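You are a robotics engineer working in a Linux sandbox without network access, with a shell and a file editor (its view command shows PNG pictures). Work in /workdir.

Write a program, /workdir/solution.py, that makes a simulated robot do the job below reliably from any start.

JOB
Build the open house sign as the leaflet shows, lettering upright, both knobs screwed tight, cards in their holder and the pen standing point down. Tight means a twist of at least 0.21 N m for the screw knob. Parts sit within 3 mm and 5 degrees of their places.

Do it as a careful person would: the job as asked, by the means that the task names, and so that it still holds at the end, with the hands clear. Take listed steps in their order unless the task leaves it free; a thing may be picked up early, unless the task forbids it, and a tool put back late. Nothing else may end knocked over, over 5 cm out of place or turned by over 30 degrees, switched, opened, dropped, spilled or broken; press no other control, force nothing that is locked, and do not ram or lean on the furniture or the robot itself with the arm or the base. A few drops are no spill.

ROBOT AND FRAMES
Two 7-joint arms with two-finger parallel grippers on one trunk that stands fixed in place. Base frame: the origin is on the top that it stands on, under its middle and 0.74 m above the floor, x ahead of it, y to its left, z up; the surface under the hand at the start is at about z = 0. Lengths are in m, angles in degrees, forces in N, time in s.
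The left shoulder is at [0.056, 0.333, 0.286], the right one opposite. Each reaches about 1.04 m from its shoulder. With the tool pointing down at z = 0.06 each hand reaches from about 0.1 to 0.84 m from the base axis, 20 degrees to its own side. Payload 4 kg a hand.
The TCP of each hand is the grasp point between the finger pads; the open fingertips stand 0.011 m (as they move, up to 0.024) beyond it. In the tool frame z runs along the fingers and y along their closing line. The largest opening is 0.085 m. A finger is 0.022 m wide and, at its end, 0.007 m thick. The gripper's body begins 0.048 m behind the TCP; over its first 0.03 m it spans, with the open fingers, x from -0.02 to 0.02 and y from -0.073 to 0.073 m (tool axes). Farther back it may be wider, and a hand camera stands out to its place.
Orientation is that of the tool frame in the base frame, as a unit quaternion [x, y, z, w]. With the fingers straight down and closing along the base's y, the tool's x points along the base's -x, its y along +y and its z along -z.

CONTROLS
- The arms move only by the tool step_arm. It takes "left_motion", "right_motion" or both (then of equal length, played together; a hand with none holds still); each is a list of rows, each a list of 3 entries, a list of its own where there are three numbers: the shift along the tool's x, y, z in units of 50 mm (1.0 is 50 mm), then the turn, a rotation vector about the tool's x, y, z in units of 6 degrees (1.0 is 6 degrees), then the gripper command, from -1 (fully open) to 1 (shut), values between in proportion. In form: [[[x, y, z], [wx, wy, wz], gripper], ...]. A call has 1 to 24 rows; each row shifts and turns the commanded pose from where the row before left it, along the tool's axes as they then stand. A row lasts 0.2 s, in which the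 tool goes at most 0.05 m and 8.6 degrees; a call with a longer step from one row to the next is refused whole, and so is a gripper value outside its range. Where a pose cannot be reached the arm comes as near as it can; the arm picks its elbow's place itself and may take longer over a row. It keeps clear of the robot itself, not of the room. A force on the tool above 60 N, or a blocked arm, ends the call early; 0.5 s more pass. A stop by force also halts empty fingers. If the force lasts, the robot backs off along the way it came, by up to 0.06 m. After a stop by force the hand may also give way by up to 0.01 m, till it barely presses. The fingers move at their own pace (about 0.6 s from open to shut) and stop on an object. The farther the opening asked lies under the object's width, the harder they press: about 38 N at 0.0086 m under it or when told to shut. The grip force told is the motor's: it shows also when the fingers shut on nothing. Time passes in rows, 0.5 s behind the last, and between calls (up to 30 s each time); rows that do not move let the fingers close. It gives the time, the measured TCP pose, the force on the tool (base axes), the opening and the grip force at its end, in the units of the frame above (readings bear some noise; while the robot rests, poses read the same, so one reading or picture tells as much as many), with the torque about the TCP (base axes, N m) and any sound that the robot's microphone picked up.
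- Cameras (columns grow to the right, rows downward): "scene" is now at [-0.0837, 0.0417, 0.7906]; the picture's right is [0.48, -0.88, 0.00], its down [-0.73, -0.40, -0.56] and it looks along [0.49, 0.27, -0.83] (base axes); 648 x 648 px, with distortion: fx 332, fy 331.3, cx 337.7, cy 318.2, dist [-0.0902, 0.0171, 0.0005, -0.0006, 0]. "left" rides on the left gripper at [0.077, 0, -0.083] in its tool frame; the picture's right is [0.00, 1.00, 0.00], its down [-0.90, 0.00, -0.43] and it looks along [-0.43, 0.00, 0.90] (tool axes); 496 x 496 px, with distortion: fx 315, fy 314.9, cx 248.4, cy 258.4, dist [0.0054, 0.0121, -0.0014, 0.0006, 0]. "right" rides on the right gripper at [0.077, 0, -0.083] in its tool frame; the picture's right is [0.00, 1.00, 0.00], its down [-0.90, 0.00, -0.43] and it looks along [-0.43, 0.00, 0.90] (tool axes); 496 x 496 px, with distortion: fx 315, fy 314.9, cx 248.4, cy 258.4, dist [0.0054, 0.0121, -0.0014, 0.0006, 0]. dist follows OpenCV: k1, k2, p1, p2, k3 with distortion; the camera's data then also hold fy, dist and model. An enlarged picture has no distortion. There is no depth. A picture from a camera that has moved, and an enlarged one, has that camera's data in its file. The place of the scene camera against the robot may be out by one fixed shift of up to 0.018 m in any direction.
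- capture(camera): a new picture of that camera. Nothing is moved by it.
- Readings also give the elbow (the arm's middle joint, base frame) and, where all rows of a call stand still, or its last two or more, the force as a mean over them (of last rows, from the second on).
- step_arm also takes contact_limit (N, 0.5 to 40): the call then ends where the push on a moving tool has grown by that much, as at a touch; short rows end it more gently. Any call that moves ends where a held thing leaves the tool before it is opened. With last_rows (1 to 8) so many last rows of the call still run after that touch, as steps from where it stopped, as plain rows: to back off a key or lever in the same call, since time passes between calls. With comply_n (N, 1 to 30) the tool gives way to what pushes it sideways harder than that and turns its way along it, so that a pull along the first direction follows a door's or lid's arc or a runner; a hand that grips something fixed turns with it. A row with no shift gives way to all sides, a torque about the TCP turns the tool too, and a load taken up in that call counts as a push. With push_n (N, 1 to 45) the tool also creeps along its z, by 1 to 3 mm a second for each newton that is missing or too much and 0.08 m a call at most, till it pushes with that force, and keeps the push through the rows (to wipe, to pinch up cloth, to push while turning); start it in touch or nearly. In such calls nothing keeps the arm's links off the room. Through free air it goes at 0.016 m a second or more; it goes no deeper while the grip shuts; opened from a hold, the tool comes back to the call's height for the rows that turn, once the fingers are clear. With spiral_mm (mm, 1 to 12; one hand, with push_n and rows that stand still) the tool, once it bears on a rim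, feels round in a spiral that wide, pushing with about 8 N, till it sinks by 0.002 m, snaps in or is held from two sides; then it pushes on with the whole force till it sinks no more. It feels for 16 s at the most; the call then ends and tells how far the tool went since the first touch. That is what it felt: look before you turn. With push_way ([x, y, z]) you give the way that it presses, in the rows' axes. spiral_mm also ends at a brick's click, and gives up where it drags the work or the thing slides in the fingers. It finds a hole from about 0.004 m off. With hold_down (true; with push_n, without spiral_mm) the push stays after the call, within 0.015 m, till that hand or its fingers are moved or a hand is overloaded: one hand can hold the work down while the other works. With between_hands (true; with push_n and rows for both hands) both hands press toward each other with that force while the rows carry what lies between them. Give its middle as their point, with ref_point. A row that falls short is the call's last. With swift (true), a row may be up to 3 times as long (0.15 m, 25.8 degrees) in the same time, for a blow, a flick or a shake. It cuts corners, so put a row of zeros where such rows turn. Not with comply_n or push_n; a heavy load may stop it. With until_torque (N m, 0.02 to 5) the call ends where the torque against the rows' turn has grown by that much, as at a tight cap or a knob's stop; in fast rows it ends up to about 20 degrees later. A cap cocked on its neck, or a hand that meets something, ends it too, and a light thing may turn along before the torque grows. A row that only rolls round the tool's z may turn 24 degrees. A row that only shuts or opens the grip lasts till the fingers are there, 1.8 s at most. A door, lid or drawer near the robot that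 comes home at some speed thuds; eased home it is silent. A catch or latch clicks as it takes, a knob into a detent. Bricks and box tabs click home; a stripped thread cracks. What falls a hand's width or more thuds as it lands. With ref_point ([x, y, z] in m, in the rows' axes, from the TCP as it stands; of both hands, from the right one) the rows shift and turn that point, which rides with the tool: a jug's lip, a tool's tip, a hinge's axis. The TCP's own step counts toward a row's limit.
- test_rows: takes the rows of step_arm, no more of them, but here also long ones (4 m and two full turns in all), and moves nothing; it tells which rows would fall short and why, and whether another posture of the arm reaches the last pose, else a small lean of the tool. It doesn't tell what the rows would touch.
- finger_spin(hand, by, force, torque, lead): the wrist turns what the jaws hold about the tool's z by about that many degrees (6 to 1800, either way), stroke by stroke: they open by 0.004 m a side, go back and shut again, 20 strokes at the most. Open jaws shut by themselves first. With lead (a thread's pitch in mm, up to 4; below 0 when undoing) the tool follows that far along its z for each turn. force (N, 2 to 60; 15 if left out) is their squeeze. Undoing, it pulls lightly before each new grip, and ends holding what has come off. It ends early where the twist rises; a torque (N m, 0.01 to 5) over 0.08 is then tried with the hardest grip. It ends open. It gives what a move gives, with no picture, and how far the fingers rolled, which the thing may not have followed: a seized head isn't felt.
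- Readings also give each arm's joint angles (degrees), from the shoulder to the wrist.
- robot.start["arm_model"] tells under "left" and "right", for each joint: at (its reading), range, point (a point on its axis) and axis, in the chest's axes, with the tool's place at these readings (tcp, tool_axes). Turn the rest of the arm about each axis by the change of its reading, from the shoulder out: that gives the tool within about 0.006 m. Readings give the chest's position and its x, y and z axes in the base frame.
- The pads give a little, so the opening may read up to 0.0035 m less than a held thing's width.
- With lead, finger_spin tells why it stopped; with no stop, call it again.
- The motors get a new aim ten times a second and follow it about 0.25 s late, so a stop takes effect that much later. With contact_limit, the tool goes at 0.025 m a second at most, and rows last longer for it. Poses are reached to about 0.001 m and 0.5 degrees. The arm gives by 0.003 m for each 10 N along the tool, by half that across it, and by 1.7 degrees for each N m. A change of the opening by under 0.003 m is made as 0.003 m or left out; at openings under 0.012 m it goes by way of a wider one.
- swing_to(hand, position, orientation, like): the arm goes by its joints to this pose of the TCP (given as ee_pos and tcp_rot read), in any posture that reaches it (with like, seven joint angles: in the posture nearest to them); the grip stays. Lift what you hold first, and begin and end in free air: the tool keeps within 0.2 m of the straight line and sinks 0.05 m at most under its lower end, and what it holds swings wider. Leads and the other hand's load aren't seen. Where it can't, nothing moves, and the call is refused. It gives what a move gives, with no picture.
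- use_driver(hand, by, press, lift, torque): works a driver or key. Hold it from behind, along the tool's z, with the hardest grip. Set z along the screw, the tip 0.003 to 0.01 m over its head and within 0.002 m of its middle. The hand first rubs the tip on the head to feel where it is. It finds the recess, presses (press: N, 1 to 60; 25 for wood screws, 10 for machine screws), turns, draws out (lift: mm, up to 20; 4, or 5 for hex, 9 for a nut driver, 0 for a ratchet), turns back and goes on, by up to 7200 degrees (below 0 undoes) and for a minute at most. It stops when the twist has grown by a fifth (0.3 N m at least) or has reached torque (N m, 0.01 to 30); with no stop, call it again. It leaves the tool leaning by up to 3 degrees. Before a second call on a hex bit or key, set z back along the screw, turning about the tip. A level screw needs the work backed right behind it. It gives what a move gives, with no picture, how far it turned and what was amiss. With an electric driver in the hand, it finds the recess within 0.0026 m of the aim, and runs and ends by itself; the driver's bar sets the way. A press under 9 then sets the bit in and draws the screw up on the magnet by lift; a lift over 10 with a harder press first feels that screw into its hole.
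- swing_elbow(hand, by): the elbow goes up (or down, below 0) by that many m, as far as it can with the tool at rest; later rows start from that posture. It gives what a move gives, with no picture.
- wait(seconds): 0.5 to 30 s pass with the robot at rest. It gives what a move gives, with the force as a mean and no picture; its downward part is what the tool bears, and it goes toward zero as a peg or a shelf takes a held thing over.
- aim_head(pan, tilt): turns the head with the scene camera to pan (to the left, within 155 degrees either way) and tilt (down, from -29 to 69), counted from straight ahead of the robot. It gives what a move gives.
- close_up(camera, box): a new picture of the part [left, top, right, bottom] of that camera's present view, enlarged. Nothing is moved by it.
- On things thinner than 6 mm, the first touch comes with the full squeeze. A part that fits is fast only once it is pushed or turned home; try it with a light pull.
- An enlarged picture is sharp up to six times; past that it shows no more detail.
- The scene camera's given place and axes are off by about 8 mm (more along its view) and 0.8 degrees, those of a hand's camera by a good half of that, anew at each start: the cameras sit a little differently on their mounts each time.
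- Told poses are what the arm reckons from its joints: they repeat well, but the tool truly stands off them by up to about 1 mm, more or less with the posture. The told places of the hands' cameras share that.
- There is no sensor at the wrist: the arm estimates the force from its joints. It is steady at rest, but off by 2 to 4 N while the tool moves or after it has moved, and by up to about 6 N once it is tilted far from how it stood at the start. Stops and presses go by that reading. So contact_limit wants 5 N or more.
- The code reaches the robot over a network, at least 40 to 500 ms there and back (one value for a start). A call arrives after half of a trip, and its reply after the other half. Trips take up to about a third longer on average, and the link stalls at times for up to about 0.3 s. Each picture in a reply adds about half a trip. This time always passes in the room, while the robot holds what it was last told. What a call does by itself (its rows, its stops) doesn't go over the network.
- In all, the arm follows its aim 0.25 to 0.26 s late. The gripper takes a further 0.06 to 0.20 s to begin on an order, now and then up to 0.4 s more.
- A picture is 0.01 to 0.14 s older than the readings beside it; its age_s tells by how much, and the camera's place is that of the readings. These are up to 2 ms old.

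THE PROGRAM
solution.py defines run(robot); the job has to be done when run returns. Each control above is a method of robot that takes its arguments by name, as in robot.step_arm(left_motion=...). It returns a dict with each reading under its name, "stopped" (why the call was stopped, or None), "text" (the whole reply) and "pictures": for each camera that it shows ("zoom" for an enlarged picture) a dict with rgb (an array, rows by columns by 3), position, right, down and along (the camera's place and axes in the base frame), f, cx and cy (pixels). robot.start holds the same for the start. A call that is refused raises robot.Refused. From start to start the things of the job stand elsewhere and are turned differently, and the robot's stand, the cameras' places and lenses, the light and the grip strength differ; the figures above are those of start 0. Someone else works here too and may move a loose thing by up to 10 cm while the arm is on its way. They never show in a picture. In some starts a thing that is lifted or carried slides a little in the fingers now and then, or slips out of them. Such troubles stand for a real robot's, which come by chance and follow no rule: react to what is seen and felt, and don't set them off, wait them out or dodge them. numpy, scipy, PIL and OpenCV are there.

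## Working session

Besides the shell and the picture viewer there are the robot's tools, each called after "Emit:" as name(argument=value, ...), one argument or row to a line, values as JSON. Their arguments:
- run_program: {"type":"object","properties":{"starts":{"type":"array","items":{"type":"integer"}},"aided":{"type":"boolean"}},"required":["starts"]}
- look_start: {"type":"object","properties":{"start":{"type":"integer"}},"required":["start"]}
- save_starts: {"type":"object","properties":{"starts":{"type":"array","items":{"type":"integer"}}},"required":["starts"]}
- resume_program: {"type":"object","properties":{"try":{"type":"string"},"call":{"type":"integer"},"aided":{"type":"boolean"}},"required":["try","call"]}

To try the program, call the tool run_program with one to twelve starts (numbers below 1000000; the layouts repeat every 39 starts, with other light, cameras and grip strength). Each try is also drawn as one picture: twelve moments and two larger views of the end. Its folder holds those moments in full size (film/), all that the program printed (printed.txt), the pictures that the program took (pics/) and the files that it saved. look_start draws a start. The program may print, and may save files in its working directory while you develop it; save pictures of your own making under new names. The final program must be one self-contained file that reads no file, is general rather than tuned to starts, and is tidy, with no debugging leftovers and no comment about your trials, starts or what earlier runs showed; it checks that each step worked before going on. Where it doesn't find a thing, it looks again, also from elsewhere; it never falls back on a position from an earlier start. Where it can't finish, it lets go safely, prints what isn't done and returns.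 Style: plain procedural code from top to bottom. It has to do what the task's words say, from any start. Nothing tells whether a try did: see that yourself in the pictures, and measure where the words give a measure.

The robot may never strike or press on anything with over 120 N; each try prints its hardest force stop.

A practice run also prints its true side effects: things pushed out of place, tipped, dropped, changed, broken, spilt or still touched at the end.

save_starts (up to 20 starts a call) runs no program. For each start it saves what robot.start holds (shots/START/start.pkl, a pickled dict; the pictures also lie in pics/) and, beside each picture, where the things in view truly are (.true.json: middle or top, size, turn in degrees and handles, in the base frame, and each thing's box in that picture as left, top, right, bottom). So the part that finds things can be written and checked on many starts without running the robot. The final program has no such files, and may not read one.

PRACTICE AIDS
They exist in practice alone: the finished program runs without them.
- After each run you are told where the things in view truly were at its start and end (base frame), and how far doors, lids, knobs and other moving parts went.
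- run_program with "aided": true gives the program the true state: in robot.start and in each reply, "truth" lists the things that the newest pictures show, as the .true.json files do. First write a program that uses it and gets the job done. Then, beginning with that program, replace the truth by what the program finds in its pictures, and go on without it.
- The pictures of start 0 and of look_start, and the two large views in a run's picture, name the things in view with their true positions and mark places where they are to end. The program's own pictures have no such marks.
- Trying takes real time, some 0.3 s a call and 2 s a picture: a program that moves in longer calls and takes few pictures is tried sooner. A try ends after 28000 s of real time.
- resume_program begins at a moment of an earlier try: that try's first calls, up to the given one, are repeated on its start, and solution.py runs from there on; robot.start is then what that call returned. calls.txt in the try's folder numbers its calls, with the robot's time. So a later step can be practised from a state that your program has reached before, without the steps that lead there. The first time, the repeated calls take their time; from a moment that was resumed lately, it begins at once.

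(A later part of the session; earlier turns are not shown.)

```bash
cd /workdir && cat src/d_parts.py src/e_move.py
```

```text
# ---------------------------------------------------------------- the parts of the kit
# Each part's frame has z up and y along the sign, as the part stands in the finished sign.

MAT_TOP, ROOM_ROUND_MAT = 0.008, 0.225
POST_X, POST_Y, POST_HEIGHT = 0.035, 0.098, 0.147
RECESS, PEN_HOLE = (-0.03, 0.04, -0.006), (-0.03, -0.075, -0.026)
KNOB_SHAPE = [(0.0109, 0), (0.0109, 0.0124), (0.0147, 0.016), (0.0147, 0.028), (0.0102, 0.0344), (0.005, 0.0369)]
PEN_SHAPE = [(0.001, 0), (0.0055, 0.016), (0.0055, 0.118), (0.0038, 0.128)]
UPRIGHT, ON_FACE, ON_END = [np.eye(4)], [turn(Y, 90)], [turn(X, 90)]
HALF_TURNS = [np.eye(4), turn(Z, 180)]
ALL_ROUND = [turn(Z, a) for a in range(0, 360, 15)]


def grid(*axes):
    return np.stack(np.meshgrid(*axes, indexing='ij'), -1).reshape(-1, len(axes))


def steps(first, last, step):
    return np.linspace(first, last, int(np.ceil((last - first) / step - 1e-6)) + 1)


def skeleton(solids, spacing):
    """Points along the edges of solids."""
    points = []
    for S, half in solids:
        inner = grid(*(steps(-h, h, spacing) for h in half))
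        points.append(apply(S, inner[(np.abs(inner) > half - 1e-9).sum(1) >= 2]))
    return np.vstack(points)


def face_points(S, half):
    """Points well within the faces of a solid."""
    shares = grid(*[[-1, -0.7, -0.25, 0.25, 0.7, 1]] * 3)
    return apply(S, shares[(np.abs(shares) == 1).sum(1) == 1] * half)


def ways_to_grip(lo, hi, axis, points, leans, enough, seats=((0, 0, 0),)):
    """Tool poses that close across one axis of the box lo..hi, with one of its points at one of the tool's seats.

    Gives the poses, their widths, and their pad areas on the box as a share of what is enough."""
    lo, hi, across = np.array(lo), np.array(hi), np.eye(3)[axis]
    way = -Z if axis < 2 else X
    square = frame(R=np.c_[np.cross(across, way), across, way])
    attitudes = [turn(across, a) @ square @ flip @ inv(frame(seat)) for a in leans for flip in HALF_TURNS for seat in seats]
    poses = np.array([shifted(T, p + across * ((lo + hi) / 2 - p)) for p in points for T in attitudes])
    width = hi[axis] - lo[axis]
    pad = grid(steps(-0.01, 0.01, 0.002), [0], fingertip(width) - steps(0.001, 0.037, 0.002))
    spots = pad @ poses[:, :3, :3].transpose(0, 2, 1) + poses[:, None, :3, 3]
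    hold = ((spots > lo) & (spots < hi)).all(2).sum(1) * 4e-6 / enough
    return poses[hold > 0.6], np.full((hold > 0.6).sum(), width), hold[hold > 0.6]


def make_kind(colour, hull, edges=None, cores=None, outline=None, grips=(), **more):
    """All that is known of a kind of part.

    hull: boxes that hold it, the main one first; cores: boxes within it; outline: the box that it looks like;
    twins: turns that leave it the same; lookalikes: turns that leave its outline nearly the same;
    lies: how it may be found; rests: how it may be put down; rack: the boxes of the rack that it comes in."""
    hull = [solid(*box) for box in hull]
    kind = dict(colour=colour, hull=hull, middle=hull[0][0][:3, 3], skin=skeleton(hull, 0.016),
                cores=hull if cores is None else [solid(*box) for box in cores],
                outline=solid(*outline) if outline else hull[0],
                edges=np.vstack(edges or [box_edges(S[:3, 3] - half, S[:3, 3] + half) for S, half in hull]),
                twins=UPRIGHT, lookalikes=UPRIGHT, lies=UPRIGHT, rests=[], rack=[], marks=[], lumps=[])
    kind.update(more)
    kind['paint'] = [(colour, face_points(*kind['outline']))] + kind['marks']
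    if grips:
        poses, widths, holds = (np.concatenate(each) for each in zip(*(ways_to_grip(*grip) for grip in grips)))
        fits = clearance(poses, balls_at(widths + 0.007), hull, -1) > 0.002
        poses, widths, holds = poses[fits], widths[fits], holds[fits]
        sights = (kind['skin'] - (poses @ MOUNT)[:, None, :3, 3]) @ (poses @ MOUNT)[:, :3, :3]
        unseen = (sights[..., 1] < -0.77 * sights[..., 2]).any(1)
        aside = norm((poses[:, :3, 3] + 0.006 * poses[:, :3, 2] - kind['middle'])[:, :2])
        kind.update(grasps=poses, widths=widths,
                    costs=12 * np.maximum(1 - holds, 0) ** 2 + 1.5 * unseen + (aside / 0.035) ** 2)
    return kind


def base_kind():
    body = [-0.065, -0.125, -0.026], [0.065, 0.125, 0]
    holes = [rectangle(POST_X, y, 0.0073, 0.0073) for y in (-POST_Y, POST_Y)]
    holes += [circle(*PEN_HOLE[:2], 0.006), rectangle(*RECESS[:2], 0.014, 0.051)]
    return make_kind('walnut', [body], [box_edges(*body)] + [rim_edges(hole, 0) for hole in holes],
                     lookalikes=HALF_TURNS)


def leaflet_kind():
    kind = make_kind('white', [([-0.001, -0.21, 0], [0.001, 0.21, 0.31])], lies=[turn(Y, 31)])
    prop = solid([-0.001, -0.21, -0.27], [0.001, 0.21, 0], frame([0, 0, 0.31]) @ turn(Y, -38))
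    kind['hull'] = kind['hull'] + [prop]
    kind['skin'] = skeleton(kind['hull'], 0.05)
    return kind


def post_kind():
    body = [-0.01, -0.01, 0], [0.01, 0.01, POST_HEIGHT]
    tenon = [-0.007, -0.007, -0.018], [0.007, 0.007, 0]
    stud = [-0.004, -0.004, POST_HEIGHT], [0.004, 0.004, POST_HEIGHT + 0.02]
    box = box_edges(*body)
    notched = (box[:, [1, 2, 4, 5]] == [0.01, POST_HEIGHT] * 2).all(1)
    notch = [(-0.01, 0.01), (-0.005, 0.01), (-0.005, 0.004), (0.005, 0.004), (0.005, 0.01), (0.01, 0.01)]
    edges = [box[~notched], rim_edges(notch, POST_HEIGHT)[:-1], box_edges([-0.007, -0.007, -0.016], tenon[1]),
             lathe_edges([(0.004, POST_HEIGHT), (0.004, POST_HEIGHT + 0.019)], sides=16),
             [np.r_[x, 0.01, 0, x, 0.01, POST_HEIGHT - 0.01, Y, Y, 0] for x in (-0.0036, 0.0036)]]
    points = grid([0], [0], [0.13, 0.115, 0.1, 0.085])
    return make_kind('white', [body, tenon, stud], edges,
                     [body, ([-0.003, -0.003, POST_HEIGHT], [0.003, 0.003, POST_HEIGHT + 0.019])],
                     grips=[(*body, axis, points, range(-90, 91, 15), 5e-4) for axis in (0, 1)],
                     lookalikes=ALL_ROUND[::2], lies=UPRIGHT + ON_FACE, rests=ON_FACE + ON_END,
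                     rack=[solid([-0.014, -0.014, -0.018], [0.014, 0.014, 0])])


def panel_kind(colour, height, sunk):
    body = [-0.003, -0.093, 0], [0.003, 0.093, height]
    points = grid([0], steps(-0.024, 0.024, 0.006), height + steps(-0.006, 0.015, 0.003))
    return make_kind(colour, [body], grips=[(*body, 0, points, range(-24, 25, 3), 4e-4)],
                     lies=UPRIGHT + ON_FACE, rack=[solid([-0.011, -0.1, 0], [0.011, 0.1, sunk])])


def rail_kind():
    body = [-0.011, -0.118, 0], [0.011, 0.118, 0.01]
    holes = [rim_edges(circle(0, y, 0.0049), 0.01) for y in (-POST_Y, POST_Y)]
    points = grid([0], steps(-0.024, 0.024, 0.006), steps(0.006, 0.021, 0.003))
    return make_kind('white', [body], [box_edges(*body)] + holes,
                     grips=[(*body, 0, points, range(-24, 1, 6), 2.2e-4)], twins=HALF_TURNS,
                     lies=[frame(0.012 * Z)] + UPRIGHT, rests=UPRIGHT,
                     rack=[solid([-0.021, y - 0.006, -0.012], [0.021, y + 0.006, 0]) for y in (-0.059, 0.059)])


def knob_kind():
    band = [-0.015, -0.002, 0.016], [0.015, 0.002, 0.028]
    seats = grid([-0.005, 0, 0.005], [0], [0.005, 0.009, 0.013, 0.017])
    rings = [np.c_[circle(0, 0, r, 12), np.full(12, z)] for r, z in KNOB_SHAPE]
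    return make_kind('brass', [([-0.015, -0.015, 0], [0.015, 0.015, 0.0373])], [lathe_edges(KNOB_SHAPE, [0])],
                     [([-0.0075, -0.0075, 0], [0.0075, 0.0075, 0.034]), ([-0.01, -0.01, 0.016], [0.01, 0.01, 0.028])],
                     ([-0.0105, -0.0105, 0.005], [0.0105, 0.0105, 0.033]),
                     [(*band, 0, [0.022 * Z], steps(-180, 0, 7.5), 4.5e-5, seats),
                      ([-0.004, -0.004, 0], [0.004, 0.004, 0.037], 2, [0 * Z], [0], 9e-5, seats)],
                     twins=ALL_ROUND, rests=UPRIGHT + ON_END, lumps=[np.vstack(rings[:2]), np.vstack(rings[1:])])


def block_grips(body):
    height, along = body[1][2], steps(-0.048, 0.048, 0.008)
    return [(*body, 0, grid([0], along, steps(height - 0.021, height + 0.009, 0.005)), steps(-75, 0, 7.5), 3.5e-4),
            (*body, 2, grid(steps(-0.015, 0.015, 0.005), along, [0]), range(0, 180, 15), 2e-4)]


def holder_kind():
    body = [-0.013, -0.05, 0], [0.013, 0.05, 0.028]
    return make_kind('black', [body], [box_edges(*body), rim_edges(rectangle(0, 0, 0.0085, 0.046), 0.028)],
                     grips=block_grips(body), twins=HALF_TURNS, lies=UPRIGHT + ON_END, rests=UPRIGHT + ON_END,
                     lookalikes=[turn(Y, a) for a in (0, -12, 12, -25, 25, 90, 180, 270)])


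def cards_kind():
    body = [-0.007, -0.0445, 0], [0.007, 0.0445, 0.051]
    stripe = [np.r_[side * 0.007, -0.0445, 0.047, side * 0.007, 0.0445, 0.047, side * X, side * X, 0]
              for side in (-1, 1)]
    return make_kind('white', [body], [box_edges(*body), stripe], grips=block_grips(body), twins=HALF_TURNS,
                     lies=UPRIGHT + ON_FACE + ON_END, rests=UPRIGHT + ON_FACE + ON_END,
                     lookalikes=[np.eye(4), turn(Y, 10), turn(Y, -10), turn(X, 180)],
                     marks=[('teal', grid([-0.007, 0.007], steps(-0.04, 0.04, 0.01), [0.049]))])


def pen_kind():
    barrel = [-0.0055, -0.002, 0.03], [0.0055, 0.002, 0.118]
    return make_kind('teal', [([-0.0055, -0.0055, 0], [0.0055, 0.0055, 0.128])], [lathe_edges(PEN_SHAPE, [3], 24)],
                     [([-0.0038, -0.0038, 0.016], [0.0038, 0.0038, 0.118])],
                     ([-0.004, -0.004, 0.02], [0.004, 0.004, 0.126]),
                     [(*barrel, 0, grid([0], [0], [0.095, 0.11]), steps(-90, 0, 7.5), 9e-5,
                       grid([0], [0], [0.006, 0.014]))],
                     twins=ALL_ROUND, lies=UPRIGHT + ON_END, rests=ON_END, lookalikes=[np.eye(4), turn(X, 180)],
                     rack=[solid([-0.012, -0.012, 0], [0.012, 0.012, 0.022])])


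def make_kit():
    """The things of the job, in the order in which they are looked for."""
    post, knob = post_kind(), knob_kind()
    return {'mat': make_kind('grey', [([-0.14, -0.36, 0], [0.14, 0.36, MAT_TOP])]), 'base': base_kind(),
            'leaflet': leaflet_kind(), 'rail': rail_kind(), 'first post': post, 'second post': post,
            'red panel': panel_kind('red', 0.086, 0.03), 'green strip': panel_kind('green', 0.03, 0.013),
            'blue strip': panel_kind('blue', 0.03, 0.013), 'pen': pen_kind(), 'first knob': knob,
            'second knob': knob, 'holder': holder_kind(), 'cards': cards_kind()}

# ---------------------------------------------------------------- moving the left arm

hand = {}    # robot, readings, aim (the commanded pose), opening, load (a part's name and its pose in the tool's frame)
things = {}  # by name: kind, pose (None while unknown) and the solids of its rack
clutter = []  # solids for whatever else stands on the table


class Trouble(Exception):
    """A step did not work."""


class NoGrip(Trouble):
    """A part lies where the fingers cannot get at it."""


def tool_pose(side='left'):
    readings = hand['readings']
    return frame(readings[side + '_ee_pos'], Rotation.from_quat(readings[side + '_tcp_rot']).as_matrix())


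def rows_along(start, path, grip, pace=0.04):
    rows = []
    for goal in path:
        shift, spin = goal[:3, 3] - start[:3, 3], offset(inv(start) @ goal)[3:]
        count = int(max(1, np.ceil(norm(shift) / pace), np.ceil(norm(spin) / 7.5)))
        for i in range(count):
            axes = (start @ nudge(np.r_[0, 0, 0, spin * i / count]))[:3, :3]
            rows.append([(axes.T @ shift / count / 0.05).tolist(), (spin / count / 6).tolist(), grip])
        start = goal
    return rows


def grip_command():
    return float(np.clip(1 - 2 * hand['opening'] / WIDEST, -1, 1))


def follow(path, pace=0.04, **options):
    """Takes the tool through the poses. Gives why it was stopped, or None."""
    rows = rows_along(hand['aim'], path, grip_command(), pace)
    for i in range(0, len(rows), 24):
        hand['readings'] = hand['robot'].step_arm(left_motion=rows[i:i + 24], **options)
        stopped = hand['readings']['stopped']
        if stopped:
            settle()
            hand['aim'] = tool_pose()
            return stopped
    hand['aim'] = path[-1]
    return None


def move(path, **options):
    """Like follow, where the whole way has to be free."""
    stopped = follow(path, **options)
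    if stopped:
        raise Trouble('the arm was stopped: ' + stopped)
    miss = offset(inv(path[-1]) @ tool_pose())
    if norm(miss[:3]) > 0.006 or norm(miss[3:]) > 2:
        raise Trouble('the arm fell short of its aim')


def settle():
    hand['readings'] = hand['robot'].wait(seconds=0.5)


def set_opening(width):
    """Opens or shuts the fingers, and gives the opening that they reach."""
    hand['opening'] = min(width, WIDEST)
    follow([hand['aim']])
    return hand['readings']['left_grip_width']


def walls():
    """The table stands in a corner: solids beyond the mat's far side and beyond its left end."""
    if things['mat']['pose'] is None:
        return []
    x, y = body_points('mat')[:, :2].max(0) + ROOM_ROUND_MAT
    return [solid([x + 0.025, -2, 0], [2, 2, 2]), solid([-2, y, 0], [2, 2, 2])]


def obstacles(*leave_out):
    """The solids that the hand has to keep clear of."""
    return ROBOT_BODY + walls() + clutter + racks() + hulls(*leave_out)


def carried_balls():
    balls = balls_at(hand['readings']['left_grip_width'])
    if not hand['load']:
        return balls
    name, within = hand['load']
    points = apply(within, things[name]['kind']['skin'])
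    return np.vstack([balls, np.c_[points, np.full(len(points), 0.001)]])


def raised(T, z):
    return shifted(T, Z * max(z - T[2, 3], 0))


def route(goal):
    """The lowest clear way to a pose: straight up, across by the joints, straight down."""
    start, balls = hand['aim'], carried_balls()
    solids = obstacles(hand['load'] and hand['load'][0])
    best, best_gap = None, 0.003
    for z in np.arange(min(start[2, 3], goal[2, 3]), 0.56, 0.015):
        ends = np.array([raised(start, z), raised(goal, z)])
        joints = joints_for(ends)
        count = 2 + int(max(np.abs(joints[1] - joints[0]).max() / 2, norm(ends[1, :3, 3] - ends[0, :3, 3]) / 0.01))
        across = tools_for(np.linspace(*joints, count))
        gap = clearance(across, balls, solids).min()
        if gap > best_gap and np.allclose(across[[0, -1]], ends, atol=1e-4) and (joints[:, 4] < 116).all():
            best, best_gap = [ends[0], *across[3:-2:3], ends[1]], gap
        if best_gap > 0.02:
            break
    if best is None:
        raise Trouble('there is no clear way for the arm')
    return best


def square_elbow():
    """Brings the elbow back over the arm's line, which keeps the wrist's joints where they were planned."""
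    j1, j2, j4, j5, j6, j7 = joints_for(hand['aim'][None])[0].tolist()
    room = clearance(hand['aim'][None], carried_balls(), obstacles(hand['load'] and hand['load'][0]))[0]
    if abs(hand['readings']['left_joint angles'][2]) > 20 and room > 0.02:
        try:
            hand['readings'] = hand['robot'].swing_to(
                hand='left', position=hand['aim'][:3, 3].tolist(), like=[j1, j2, 0, j4, j5, j6, j7],
                orientation=Rotation.from_matrix(hand['aim'][:3, :3]).as_quat().tolist())
        except hand['robot'].Refused:
            pass


def travel(goal):
    path = route(goal)
    if path[0][2, 3] > hand['aim'][2, 3] + 0.002:
        move(path[:1])
    move(path[1:])
    square_elbow()
    if goal[2, 3] < hand['aim'][2, 3] - 0.0001:
        move([goal], pace=0.03)


def park_right_arm():
    """Lifts the right hand, then takes it off to its own side."""
    start = tool_pose('right')
    high = raised(start, 0.38)
    rows = rows_along(start, [high, frame([0.35, -0.3, high[2, 3]], high[:3, :3])], -1)
    for i in range(0, len(rows), 24):
        hand['readings'] = hand['robot'].step_arm(right_motion=rows[i:i + 24])
```

```bash
cd /workdir && cat src/f_see.py src/g_find.py
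```

```text
# ---------------------------------------------------------------- pictures

# Colours as log red/green, log blue/green and log brightness, less the mat's; and how much they vary.
COLOURS = {
    'grey': ([0, 0, -0.03], [0.04, 0.045, 0.17]),
    'wood': ([0.18, -0.27, 0.4], [0.05, 0.08, 0.4]),
    'walnut': ([0.18, -0.07, 0.05], [0.07, 0.06, 0.3]),
    'white': ([0.03, -0.05, 0.6], [0.04, 0.05, 0.38]),
    'black': ([0.02, 0, -0.8], [0.06, 0.06, 0.33]),
    'brass': ([0.27, -1.05, 0], [0.15, 0.3, 0.7]),
    'green': ([-0.42, -0.33, -0.1], [0.17, 0.12, 0.4]),
    'red': ([0.8, 0, 0], [0.27, 0.12, 0.4]),
    'blue': ([-0.22, 0.38, 0], [0.12, 0.16, 0.4]),
    'teal': ([-0.8, 0.02, -0.1], [0.3, 0.08, 0.4]),
}
WARMTH_OF_SHADE = np.float32([0.12, -0.11, 0])

lenses = {}  # by camera: its error against the told pose, the doubt (m) that is left, and the mat's tint in it


def fill_hull(image, uv, value):
    corners = np.round(np.clip(uv, -20000, 20000)).astype(np.int32)
    cv2.fillConvexPoly(image, cv2.convexHull(corners), value)


def blind_spots(camera):
    """The parts of the left arm that may be in a camera's way, as groups of balls in the base frame."""
    readings = hand['readings']
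    balls = balls_at(readings['left_grip_width']).astype(float)
    y, z = balls[:, 1].copy(), balls[:, 2].copy()
    balls[:, :3] = apply(tool_pose(), balls[:, :3])
    groups = [balls[(side * y >= 0) & (z > -0.085)] for side in (-1, 1)]
    if camera == 'scene':
        joints = [SHOULDER * [1, 1, 0], SHOULDER, readings['left_elbow'], balls[-1, :3]]
        groups += [np.c_[[a, b], [radius, radius]] for a, b, radius in zip(joints, joints[1:], (0.055, 0.07, 0.07))]
        groups.append(balls[z < -0.075])
    return groups


def make_view(picture, camera, blind):
    """A picture made ready for use; 'open' marks where the arm is not in the way."""
    rgb = picture['rgb'].astype(np.float32)
    image = cv2.GaussianBlur(np.sqrt(rgb + 10) / 5, (0, 0), 0.8)
    logs = np.log(cv2.GaussianBlur(rgb, (0, 0), 0.8) + 8)
    view = dict(image=image, faint=max(1.5 * np.median(norm(image[:, 2:] - image[:, :-2])), 0.025),
                tint=np.dstack([logs[..., 0] - logs[..., 1], logs[..., 2] - logs[..., 1], logs.mean(2)]),
                camera=camera, told=told_pose(picture), f=picture['f'],
                centre=np.array([picture['cx'], picture['cy']]), open=np.zeros(rgb.shape[:2], np.uint8))
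    palm = int(picture['cy'] + 0.7 * picture['f']) if camera == 'left' else len(rgb)
    view['open'][3:min(palm, len(rgb) - 3), 3:-3] = 1
    for balls in blind:
        rims = balls[:, None, :3] + (balls[:, None, 3:] + lenses[camera]['doubt']) * unit(grid(*[[-1, 0, 1]] * 3))
        points = apply(into_camera(view), rims.reshape(-1, 3))
        fill_hull(view['open'], project(view, points[points[:, 2] > 0.015]), 0)
    return view


def look(camera, points=None, margin=0.012):
    """A picture with the arm at rest, enlarged to the given points."""
    first = hand['robot'].start['pictures'][camera]
    size = full = len(first['rgb'])
    corner = np.zeros(2)
    if points is not None:
        told = tool_pose() @ MOUNT if camera == 'left' else told_pose(first)
        seen = apply(inv(told @ lenses[camera]['error']), points)
        uv = project(dict(f=first['f'], centre=np.array([first['cx'], first['cy']])), seen)
        rim = margin * first['f'] / np.maximum(seen[:, 2:], 0.03)
        lo, hi = np.clip((uv - rim).min(0), 0, full), np.clip((uv + rim).max(0), 0, full)
        size = int(np.clip((hi - lo).max(), full / 6 + 1, full))
        corner = np.clip((lo + hi - size) / 2, 0, full - size)
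    left, top = (int(c) for c in corner)
    picture = hand['robot'].close_up(camera=camera, box=[left, top, left + size, top + size])['pictures']['zoom']
    return make_view(picture, camera, blind_spots(camera))


def told_pose(picture):
    axes = np.array([picture['right'], picture['down'], picture['along']]).T
    return frame(picture['position'], Rotation.from_matrix(axes).as_matrix())


def into_camera(view):
    return inv(view['told'] @ lenses[view['camera']]['error'])


def likeness(view, colour):
    """For each pixel, how surely it has the colour. Until the mat's tint is known: how much greyer it is than most."""
    mat = lenses[view['camera']]['tint']
    if mat is None:
        warmth = view['tint'][..., 0] - view['tint'][..., 1]
        return np.clip((np.percentile(warmth[view['open'] > 0], 75) - warmth) / 0.3, 0, 1)
    if 'fits' not in view:
        view['fits'] = {}
        for name, (mean, spread) in COLOURS.items():
            off = view['tint'] - mat - np.float32(mean)
            off += off[..., 2:] * WARMTH_OF_SHADE
            view['fits'][name] = (1 + off ** 2 @ np.float32(spread) ** -2 / 6) ** -4
    return view['fits'][colour] / (sum(view['fits'].values()) + 0.002)


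def known(*leave_out):
    return [thing for name, thing in things.items() if name not in leave_out and thing['pose'] is not None]


def body_points(name):
    return apply(things[name]['pose'], things[name]['kind']['skin'])


def racks():
    return [each for thing in things.values() for each in thing['rack']]


def screens(view, *leave_out):
    """What may hide a thing, as solids in the camera's frame."""
    solids = racks()
    for thing in known('mat', *leave_out):
        solids += placed(thing['pose'], thing['kind']['cores'])
    return placed(into_camera(view), solids)


def unclaimed(view, solids):
    """Marks the pixels that show neither the fingers nor one of the solids."""
    free = view['open'].copy()
    for S, half in solids:
        points = apply(into_camera(view), skeleton([(S, half)], 0.1))
        if (points[:, 2] > 0.02).sum() > 2:
            fill_hull(free, project(view, points[points[:, 2] > 0.02]), 0)
    return free.astype(np.float32)


def hulls(*leave_out):
    return [each for thing in known(*leave_out) for each in placed(thing['pose'], thing['kind']['hull'])]

# ---------------------------------------------------------------- finding things

def over(name, spots):
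    """How far spots (x, y) lie within the rim of a flat thing; below zero outside it."""
    S, half = placed(things[name]['pose'], things[name]['kind']['hull'])[0]
    return (half[:2] - np.abs((spots - S[:2, 3]) @ S[:2, :2])).min(-1)


def floor_at(spots):
    """The height of the table, the mat or the base at spots (x, y)."""
    z = np.zeros(len(spots))
    for name, top in (('mat', MAT_TOP), ('base', MAT_TOP + 0.026)):
        if things[name]['pose'] is not None:
            z[over(name, spots) > 0] = top
    return z


def resting(kind, rest, spots, yaws):
    """Poses of a part that rests so with its middle over the spots, turned by the yaws."""
    poses = np.tile(np.eye(4), (len(spots), 1, 1))
    poses[:, :3, :3] = turns(Z, yaws) @ rest[:3, :3]
    poses[:, :2, 3] = spots - (poses[:, :3, :3] @ kind['middle'])[:, :2]
    poses[:, 2, 3] = floor_at(spots) + rest[2, 3] - (kind['edges'][:, :3] @ rest[2, :3]).min()
    return poses


def outline_scores(kind, poses, maps, depth):
    """For each pose, how well and how evenly the part's colour lies inside its outline and not outside."""
    S, half = kind['outline']
    contrasts, shown, lengths = [], [], []
    for view, colour, free in maps:
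        M = (into_camera(view) @ poses @ S).astype(np.float32)
        sight = unit(-np.einsum('nji,nj->ni', M[:, :3, :3], M[:, :3, 3]))
        for axis, extent, direction in zip(np.eye(3), half, M.T[:3, :3].transpose(0, 2, 1)):
            across = np.cross(sight, axis)
            along = np.linspace(-0.7, 0.7, 2 + int(4 * extent / half.max()), dtype=np.float32) * np.float32(extent)
            for side in (-1, 1):
                rims = np.sign(side * across) * half + np.multiply.outer([-depth, depth], side * unit(across))
                rims = np.einsum('nij,snj->sni', M[:, :3, :3], rims.astype(np.float32)) + M[:, :3, 3]
                uv = project(view, rims[:, None] + along[:, None, None] * direction)
                counts = pick(free, uv).prod(0)
                within, without = pick(colour, uv)
                contrasts.append((counts * (within - without)).sum(0) / np.maximum(counts.sum(0), 1))
                shown.append(counts.mean(0))
                lengths.append(np.sqrt(norm(across) * extent))
    contrasts, shown, lengths = np.reshape([contrasts, shown, lengths], (3, len(maps), 6, -1))
    weights = shown * lengths / lengths.sum(1, keepdims=True)
    total = weights.sum((0, 1)) + 0.15
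    mean = (weights * contrasts).sum((0, 1)) / total
    uneven = (weights * np.maximum(mean - contrasts, 0)).sum((0, 1)) / total
    return (mean - 0.5 * uneven) * np.minimum(weights.sum(1).max(0) / 0.7, 1)


def by_silhouette(kind, near, maps):
    """The poses near a spot in which a part that may lie any way best covers the patch of its colour."""
    around = near[:2] + grid(*[steps(-0.008, 0.008, 0.004)] * 2)
    attitudes = [(0, 0), (180, 0), *grid([90, 125, 154], steps(0, 330, 30)), *grid([100], steps(15, 345, 30))]
    poses = np.array([resting(kind, turn(X, tilt), around, np.full(len(around), yaw)) for tilt, yaw in attitudes])
    scores = np.zeros(poses.shape[:2])
    for view, colour, free in maps:
        M = into_camera(view) @ poses
        lumps = [project(view, points @ M[..., :3, :3].swapaxes(2, 3) + M[..., None, :3, 3]) for points in kind['lumps']]
        corner = np.concatenate(lumps, 2).min((0, 1, 2))
        scale = 64 / (np.concatenate(lumps, 2) - corner).max()
        gain = cv2.warpAffine((colour - 0.3) * free, np.c_[np.eye(2), -corner] * scale, (64, 64))
        for k in np.ndindex(scores.shape):
            mask = np.zeros((64, 64), np.float32)
            for uv in lumps:
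                fill_hull(mask, (uv[k] - corner) * scale, 1)
            scores[k] += np.vdot(mask, gain)
    return [poses[k, np.argmax(scores[k])] for k in [*np.argsort(-scores.max(1))[:4], 0]]


def search(name, views, lies, near, radius, shunned=()):
    """The likeliest poses of a thing within a radius of a spot, going by its colour and outline; the best first."""
    kind = things[name]['kind']
    half = np.sort(kind['outline'][1])
    step = np.clip(half[1] / 4, 0.003, 0.02)
    claimed = [(S, size + 0.002) for S, size in [*hulls(name, 'mat', 'base'), *ROBOT_BODY, *shunned]]
    maps = [(view, cv2.GaussianBlur(likeness(view, kind['colour']), (0, 0), 0.7), unclaimed(view, claimed))
            for view in views]
    spots = grid(*(steps(c - radius, c + radius, step) for c in near[:2]))
    if name != 'mat':
        spots = spots[(norm(spots) > 0.075) & (over('mat', spots) > -ROOM_ROUND_MAT)]
    yaw_step = min(np.degrees(1.5 * step / half[2]), 15)
    found = []
    for rest in lies:
        middles = (resting(kind, rest, spots, np.zeros(len(spots))) @ np.r_[kind['middle'], 1])[:, :3]
        hints = np.zeros(len(spots))
        for view, colour, free in maps:
            seen = apply(into_camera(view), middles)
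            soft = cv2.GaussianBlur(colour * free, (0, 0), np.clip(0.6 * half[1] * view['f'] / seen[:, 2].mean(), 1, 30))
            hints += pick(soft * free, project(view, seen))
        yaws = np.arange(0, 360 if rest[2, 2] < 0.99 else 1 if kind['twins'] is ALL_ROUND else 180, yaw_step)
        best = np.argsort(-hints)[:min(30000 // len(yaws), 2000, np.count_nonzero(hints > 0.12))]
        if not len(best):
            continue
        trials = np.c_[np.repeat(spots[best], len(yaws), 0), np.tile(yaws, len(best))]
        scores = outline_scores(kind, resting(kind, rest, trials[:, :2], trials[:, 2]), maps, step)
        for _ in range(3):
            top = trials[np.argmax(scores)]
            alike = (norm(trials[:, :2] - top[:2]) < max(half[1], 0.015)) & (abs(wrap(trials[:, 2] - top[2])) < 30)
            scores[alike] = -1
            finer = top + grid(*[np.linspace(-1, 1, 7)] * 3) * [step, step, yaw_step]
            poses = resting(kind, rest, finer[:, :2], finer[:, 2])
            close = outline_scores(kind, poses, maps, 0.75 * step)
            found.append((close.max(), poses[np.argmax(close)]))
    found.sort(key=lambda each: -each[0])
    if found and kind['lumps']:
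        return [(found[0][0], pose) for pose in by_silhouette(kind, found[0][1][:3, 3], maps)]
    return found


def paint_match(name, pose, views):
    """For each of a thing's colours, how much of it shows where it should."""
    kind, matches = things[name]['kind'], []
    for colour, points in kind['paint']:
        values = [[0.0]]
        for view in views:
            M = into_camera(view) @ pose
            uv = project(view, apply(M, points))
            seen = ((pick(view['open'], uv) > 0) & ~hidden(inv(M)[:3, 3], points, [kind['outline']], -0.0004)
                    & ~hidden(np.zeros(3), apply(M, points), screens(view, name), -0.0004))
            values.append(pick(likeness(view, colour), uv[seen]))
        matches.append(np.concatenate(values).mean())
    return matches


def fit_thing(name, guess, views, sigma, reach, axes=None, hosts=()):
    """Lays a thing on its edges from a guess that is good to sigma (shifts and turns along the axes).

    The hosts may shift together over the table, and the head's view a little against the hand's. Gives the pose,
    the share of edges found, the match of the colours, a score from both, and the hosts' shift and share."""
    kind = things[name]['kind']
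    pivot = frame(apply(guess, kind['middle']), None if axes is None else axes[:3, :3])
    rest = inv(pivot) @ guess

    def placing(view, host):
        M, head = into_camera(view), view['camera'] == 'scene'
        if host:
            return lambda x: M @ shifted(things[host]['pose'], x[6:9] + head * x[9:])
        return lambda x: M @ shifted(pivot, head * x[9:]) @ nudge(x) @ rest

    jobs = [(view, things[each or name]['kind'], placing(view, each), screens(view, each or name))
            for each in (None, *hosts) for view in views]
    slack = 0.001 * bool(hosts)
    x, tally = fit(jobs, [*sigma, slack, slack, 0, *[slack * (len(views) > 1)] * 3], reach)
    (points, found), (host_points, host_found) = tally[:len(views)].sum(0), tally[len(views):].sum(0)
    pose = pivot @ nudge(x) @ rest
    paint = paint_match(name, pose, views)
    return dict(pose=pose, points=points, share=found / (points + 3), paint=paint[0],
                score=found / (points + 20) + 0.3 * sum(paint), shift=x[6:9], host_share=host_found / (host_points + 3))


def best_fit(name, guesses, views, sigma, reach, axes=None):
    return max((fit_thing(name, guess, views, sigma, reach, axes) for guess in guesses), key=lambda each: each['score'])


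def levelled(kind, pose):
    """The pose in which the part rests on what is under it, if that is near the given one; else None."""
    for rest in kind['lies'] + kind['rests']:
        for turned in (rest, rest @ turn(Z, 180), rest @ turn(Z, 90), rest @ turn(Z, -90)):
            up = pose[:3, :3] @ turned[2, :3]
            if kind['twins'] is ALL_ROUND and rest[2, 2] < 0.99:
                up = Z - pose[2, 2] * pose[:3, 2]
            if angle(up, Z) < 6:
                middle = apply(pose, kind['middle'])
                level = about(middle, turn(unit(np.cross(up, Z)), angle(up, Z))) @ pose
                gap = apply(level, kind['edges'][:, :3])[:, 2].min() - floor_at(middle[None, :2])[0] - rest[2, 3]
                if abs(gap) < 0.004:
                    return shifted(level, -gap * Z)
    return None


def lookalikes(kind, pose):
    return [pose @ about(kind['middle'], T) for T in kind['lookalikes']]


def spot(name, views, near, radius, shunned=()):
    """Finds a thing roughly in pictures from afar. Tells whether it was found."""
    kind = things[name]['kind']
    things[name]['pose'] = None
    found = search(name, views, kind['lies'][:1], near, radius, shunned)
    if not found or found[0][0] < 0.35:
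        found += search(name, views, kind['lies'][1:], near, radius, shunned)
        found.sort(key=lambda each: -each[0])
    if not found or found[0][0] < 0.12:
        return False
    guesses = [found[0][1]]
    if name in ('mat', 'base'):
        guesses = [shifted(guess, shift) for guess in lookalikes(kind, found[0][1])
                   for shift in grid([-0.005, 0, 0.005], [-0.005, 0, 0.005], [0])]
    things[name].update(pose=best_fit(name, guesses, views, [0.005, 0.005, 0, 0, 0, 3], 0.005)['pose'], sure=False)
    return True


def calibrate(views, names, sigma, reach, loose):
    """Finds the error of a camera's told pose from flat things, whose own places may be off by loose.

    Gives the share of their edges that was found."""
    def moved(name, x):
        dx, dy, yaw = x[6:].reshape(-1, 3)[names.index(name)]
        return things[name]['pose'] @ nudge([dx, dy, 0, 0, 0, yaw])

    def placing(view, name):
        return lambda x: inv(nudge(x)) @ into_camera(view) @ moved(name, x)

    jobs = [(view, things[name]['kind'], placing(view, name), screens(view, name)) for view in views for name in names]
    x, tally = fit(jobs, [sigma] * 3 + [sigma * 100] * 3 + [loose, loose, loose * 200] * len(names), reach)
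    lens = lenses[views[0]['camera']]
    lens['error'] = lens['error'] @ nudge(x)
    for name in names:
        things[name]['pose'] = moved(name, x)
    return tally[:, 1].sum() / (tally[:, 0].sum() + 3)


def mat_tint(views):
    points = apply(things['mat']['pose'], grid(steps(-0.13, 0.13, 0.01), steps(-0.35, 0.35, 0.01), [MAT_TOP]))
    tints = []
    for view in views:
        uv = project(view, apply(into_camera(view), points))
        tints.append(pick(view['tint'], uv[pick(view['open'], uv) > 0]))
    return np.median(np.vstack(tints), 0)


def find_clutter(views):
    """Boxes round whatever is neither bare mat, bare table nor a known thing: low on the mat, high beside it."""
    cell, centre = 0.002, things['mat']['pose'][:2, 3]
    xs, ys = steps(-0.3, 0.3, cell) + centre[0], steps(-0.66, 0.66, cell) + centre[1]
    spots = grid(xs, ys)
    within = over('mat', spots)
    foreign, seen = np.abs(within) > 0.006, np.zeros(len(spots), bool)
    claimed = [(S, half + 0.004) for S, half in ROBOT_BODY + racks() + hulls('mat')]
    for view in views:
        uv = project(view, apply(into_camera(view), np.c_[spots, (within > 0) * MAT_TOP]))
        tint = pick(view['tint'], uv) - lenses['left']['tint']
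        warm = tint[:, 0] - tint[:, 1]
        free = pick(unclaimed(view, claimed), uv) > 0
        foreign &= ~free | np.where(within > 0, warm > 0.18, warm < 0.15)
        seen |= free
    mask = (foreign & seen).reshape(len(xs), len(ys)).astype(np.uint8)
    count, labels = cv2.connectedComponents(cv2.morphologyEx(mask, cv2.MORPH_CLOSE, np.ones((3, 3), np.uint8)))
    solids = []
    for label in range(1, count):
        cells = labels.ravel() == label
        on_mat = within[cells].mean() > 0
        middle, size, yaw = cv2.minAreaRect(spots[cells].astype(np.float32))
        if cells.sum() >= (3 if on_mat else 100):
            top = 0.021 if on_mat else 0.15 if cells.sum() * cell ** 2 > 0.4 * size[0] * size[1] else 0.01
            half = np.array(size) / 2 + 0.002
            solids.append(solid([*-half, 0], [*half, top], frame([*middle, 0]) @ turn(Z, yaw)))
    return solids
```

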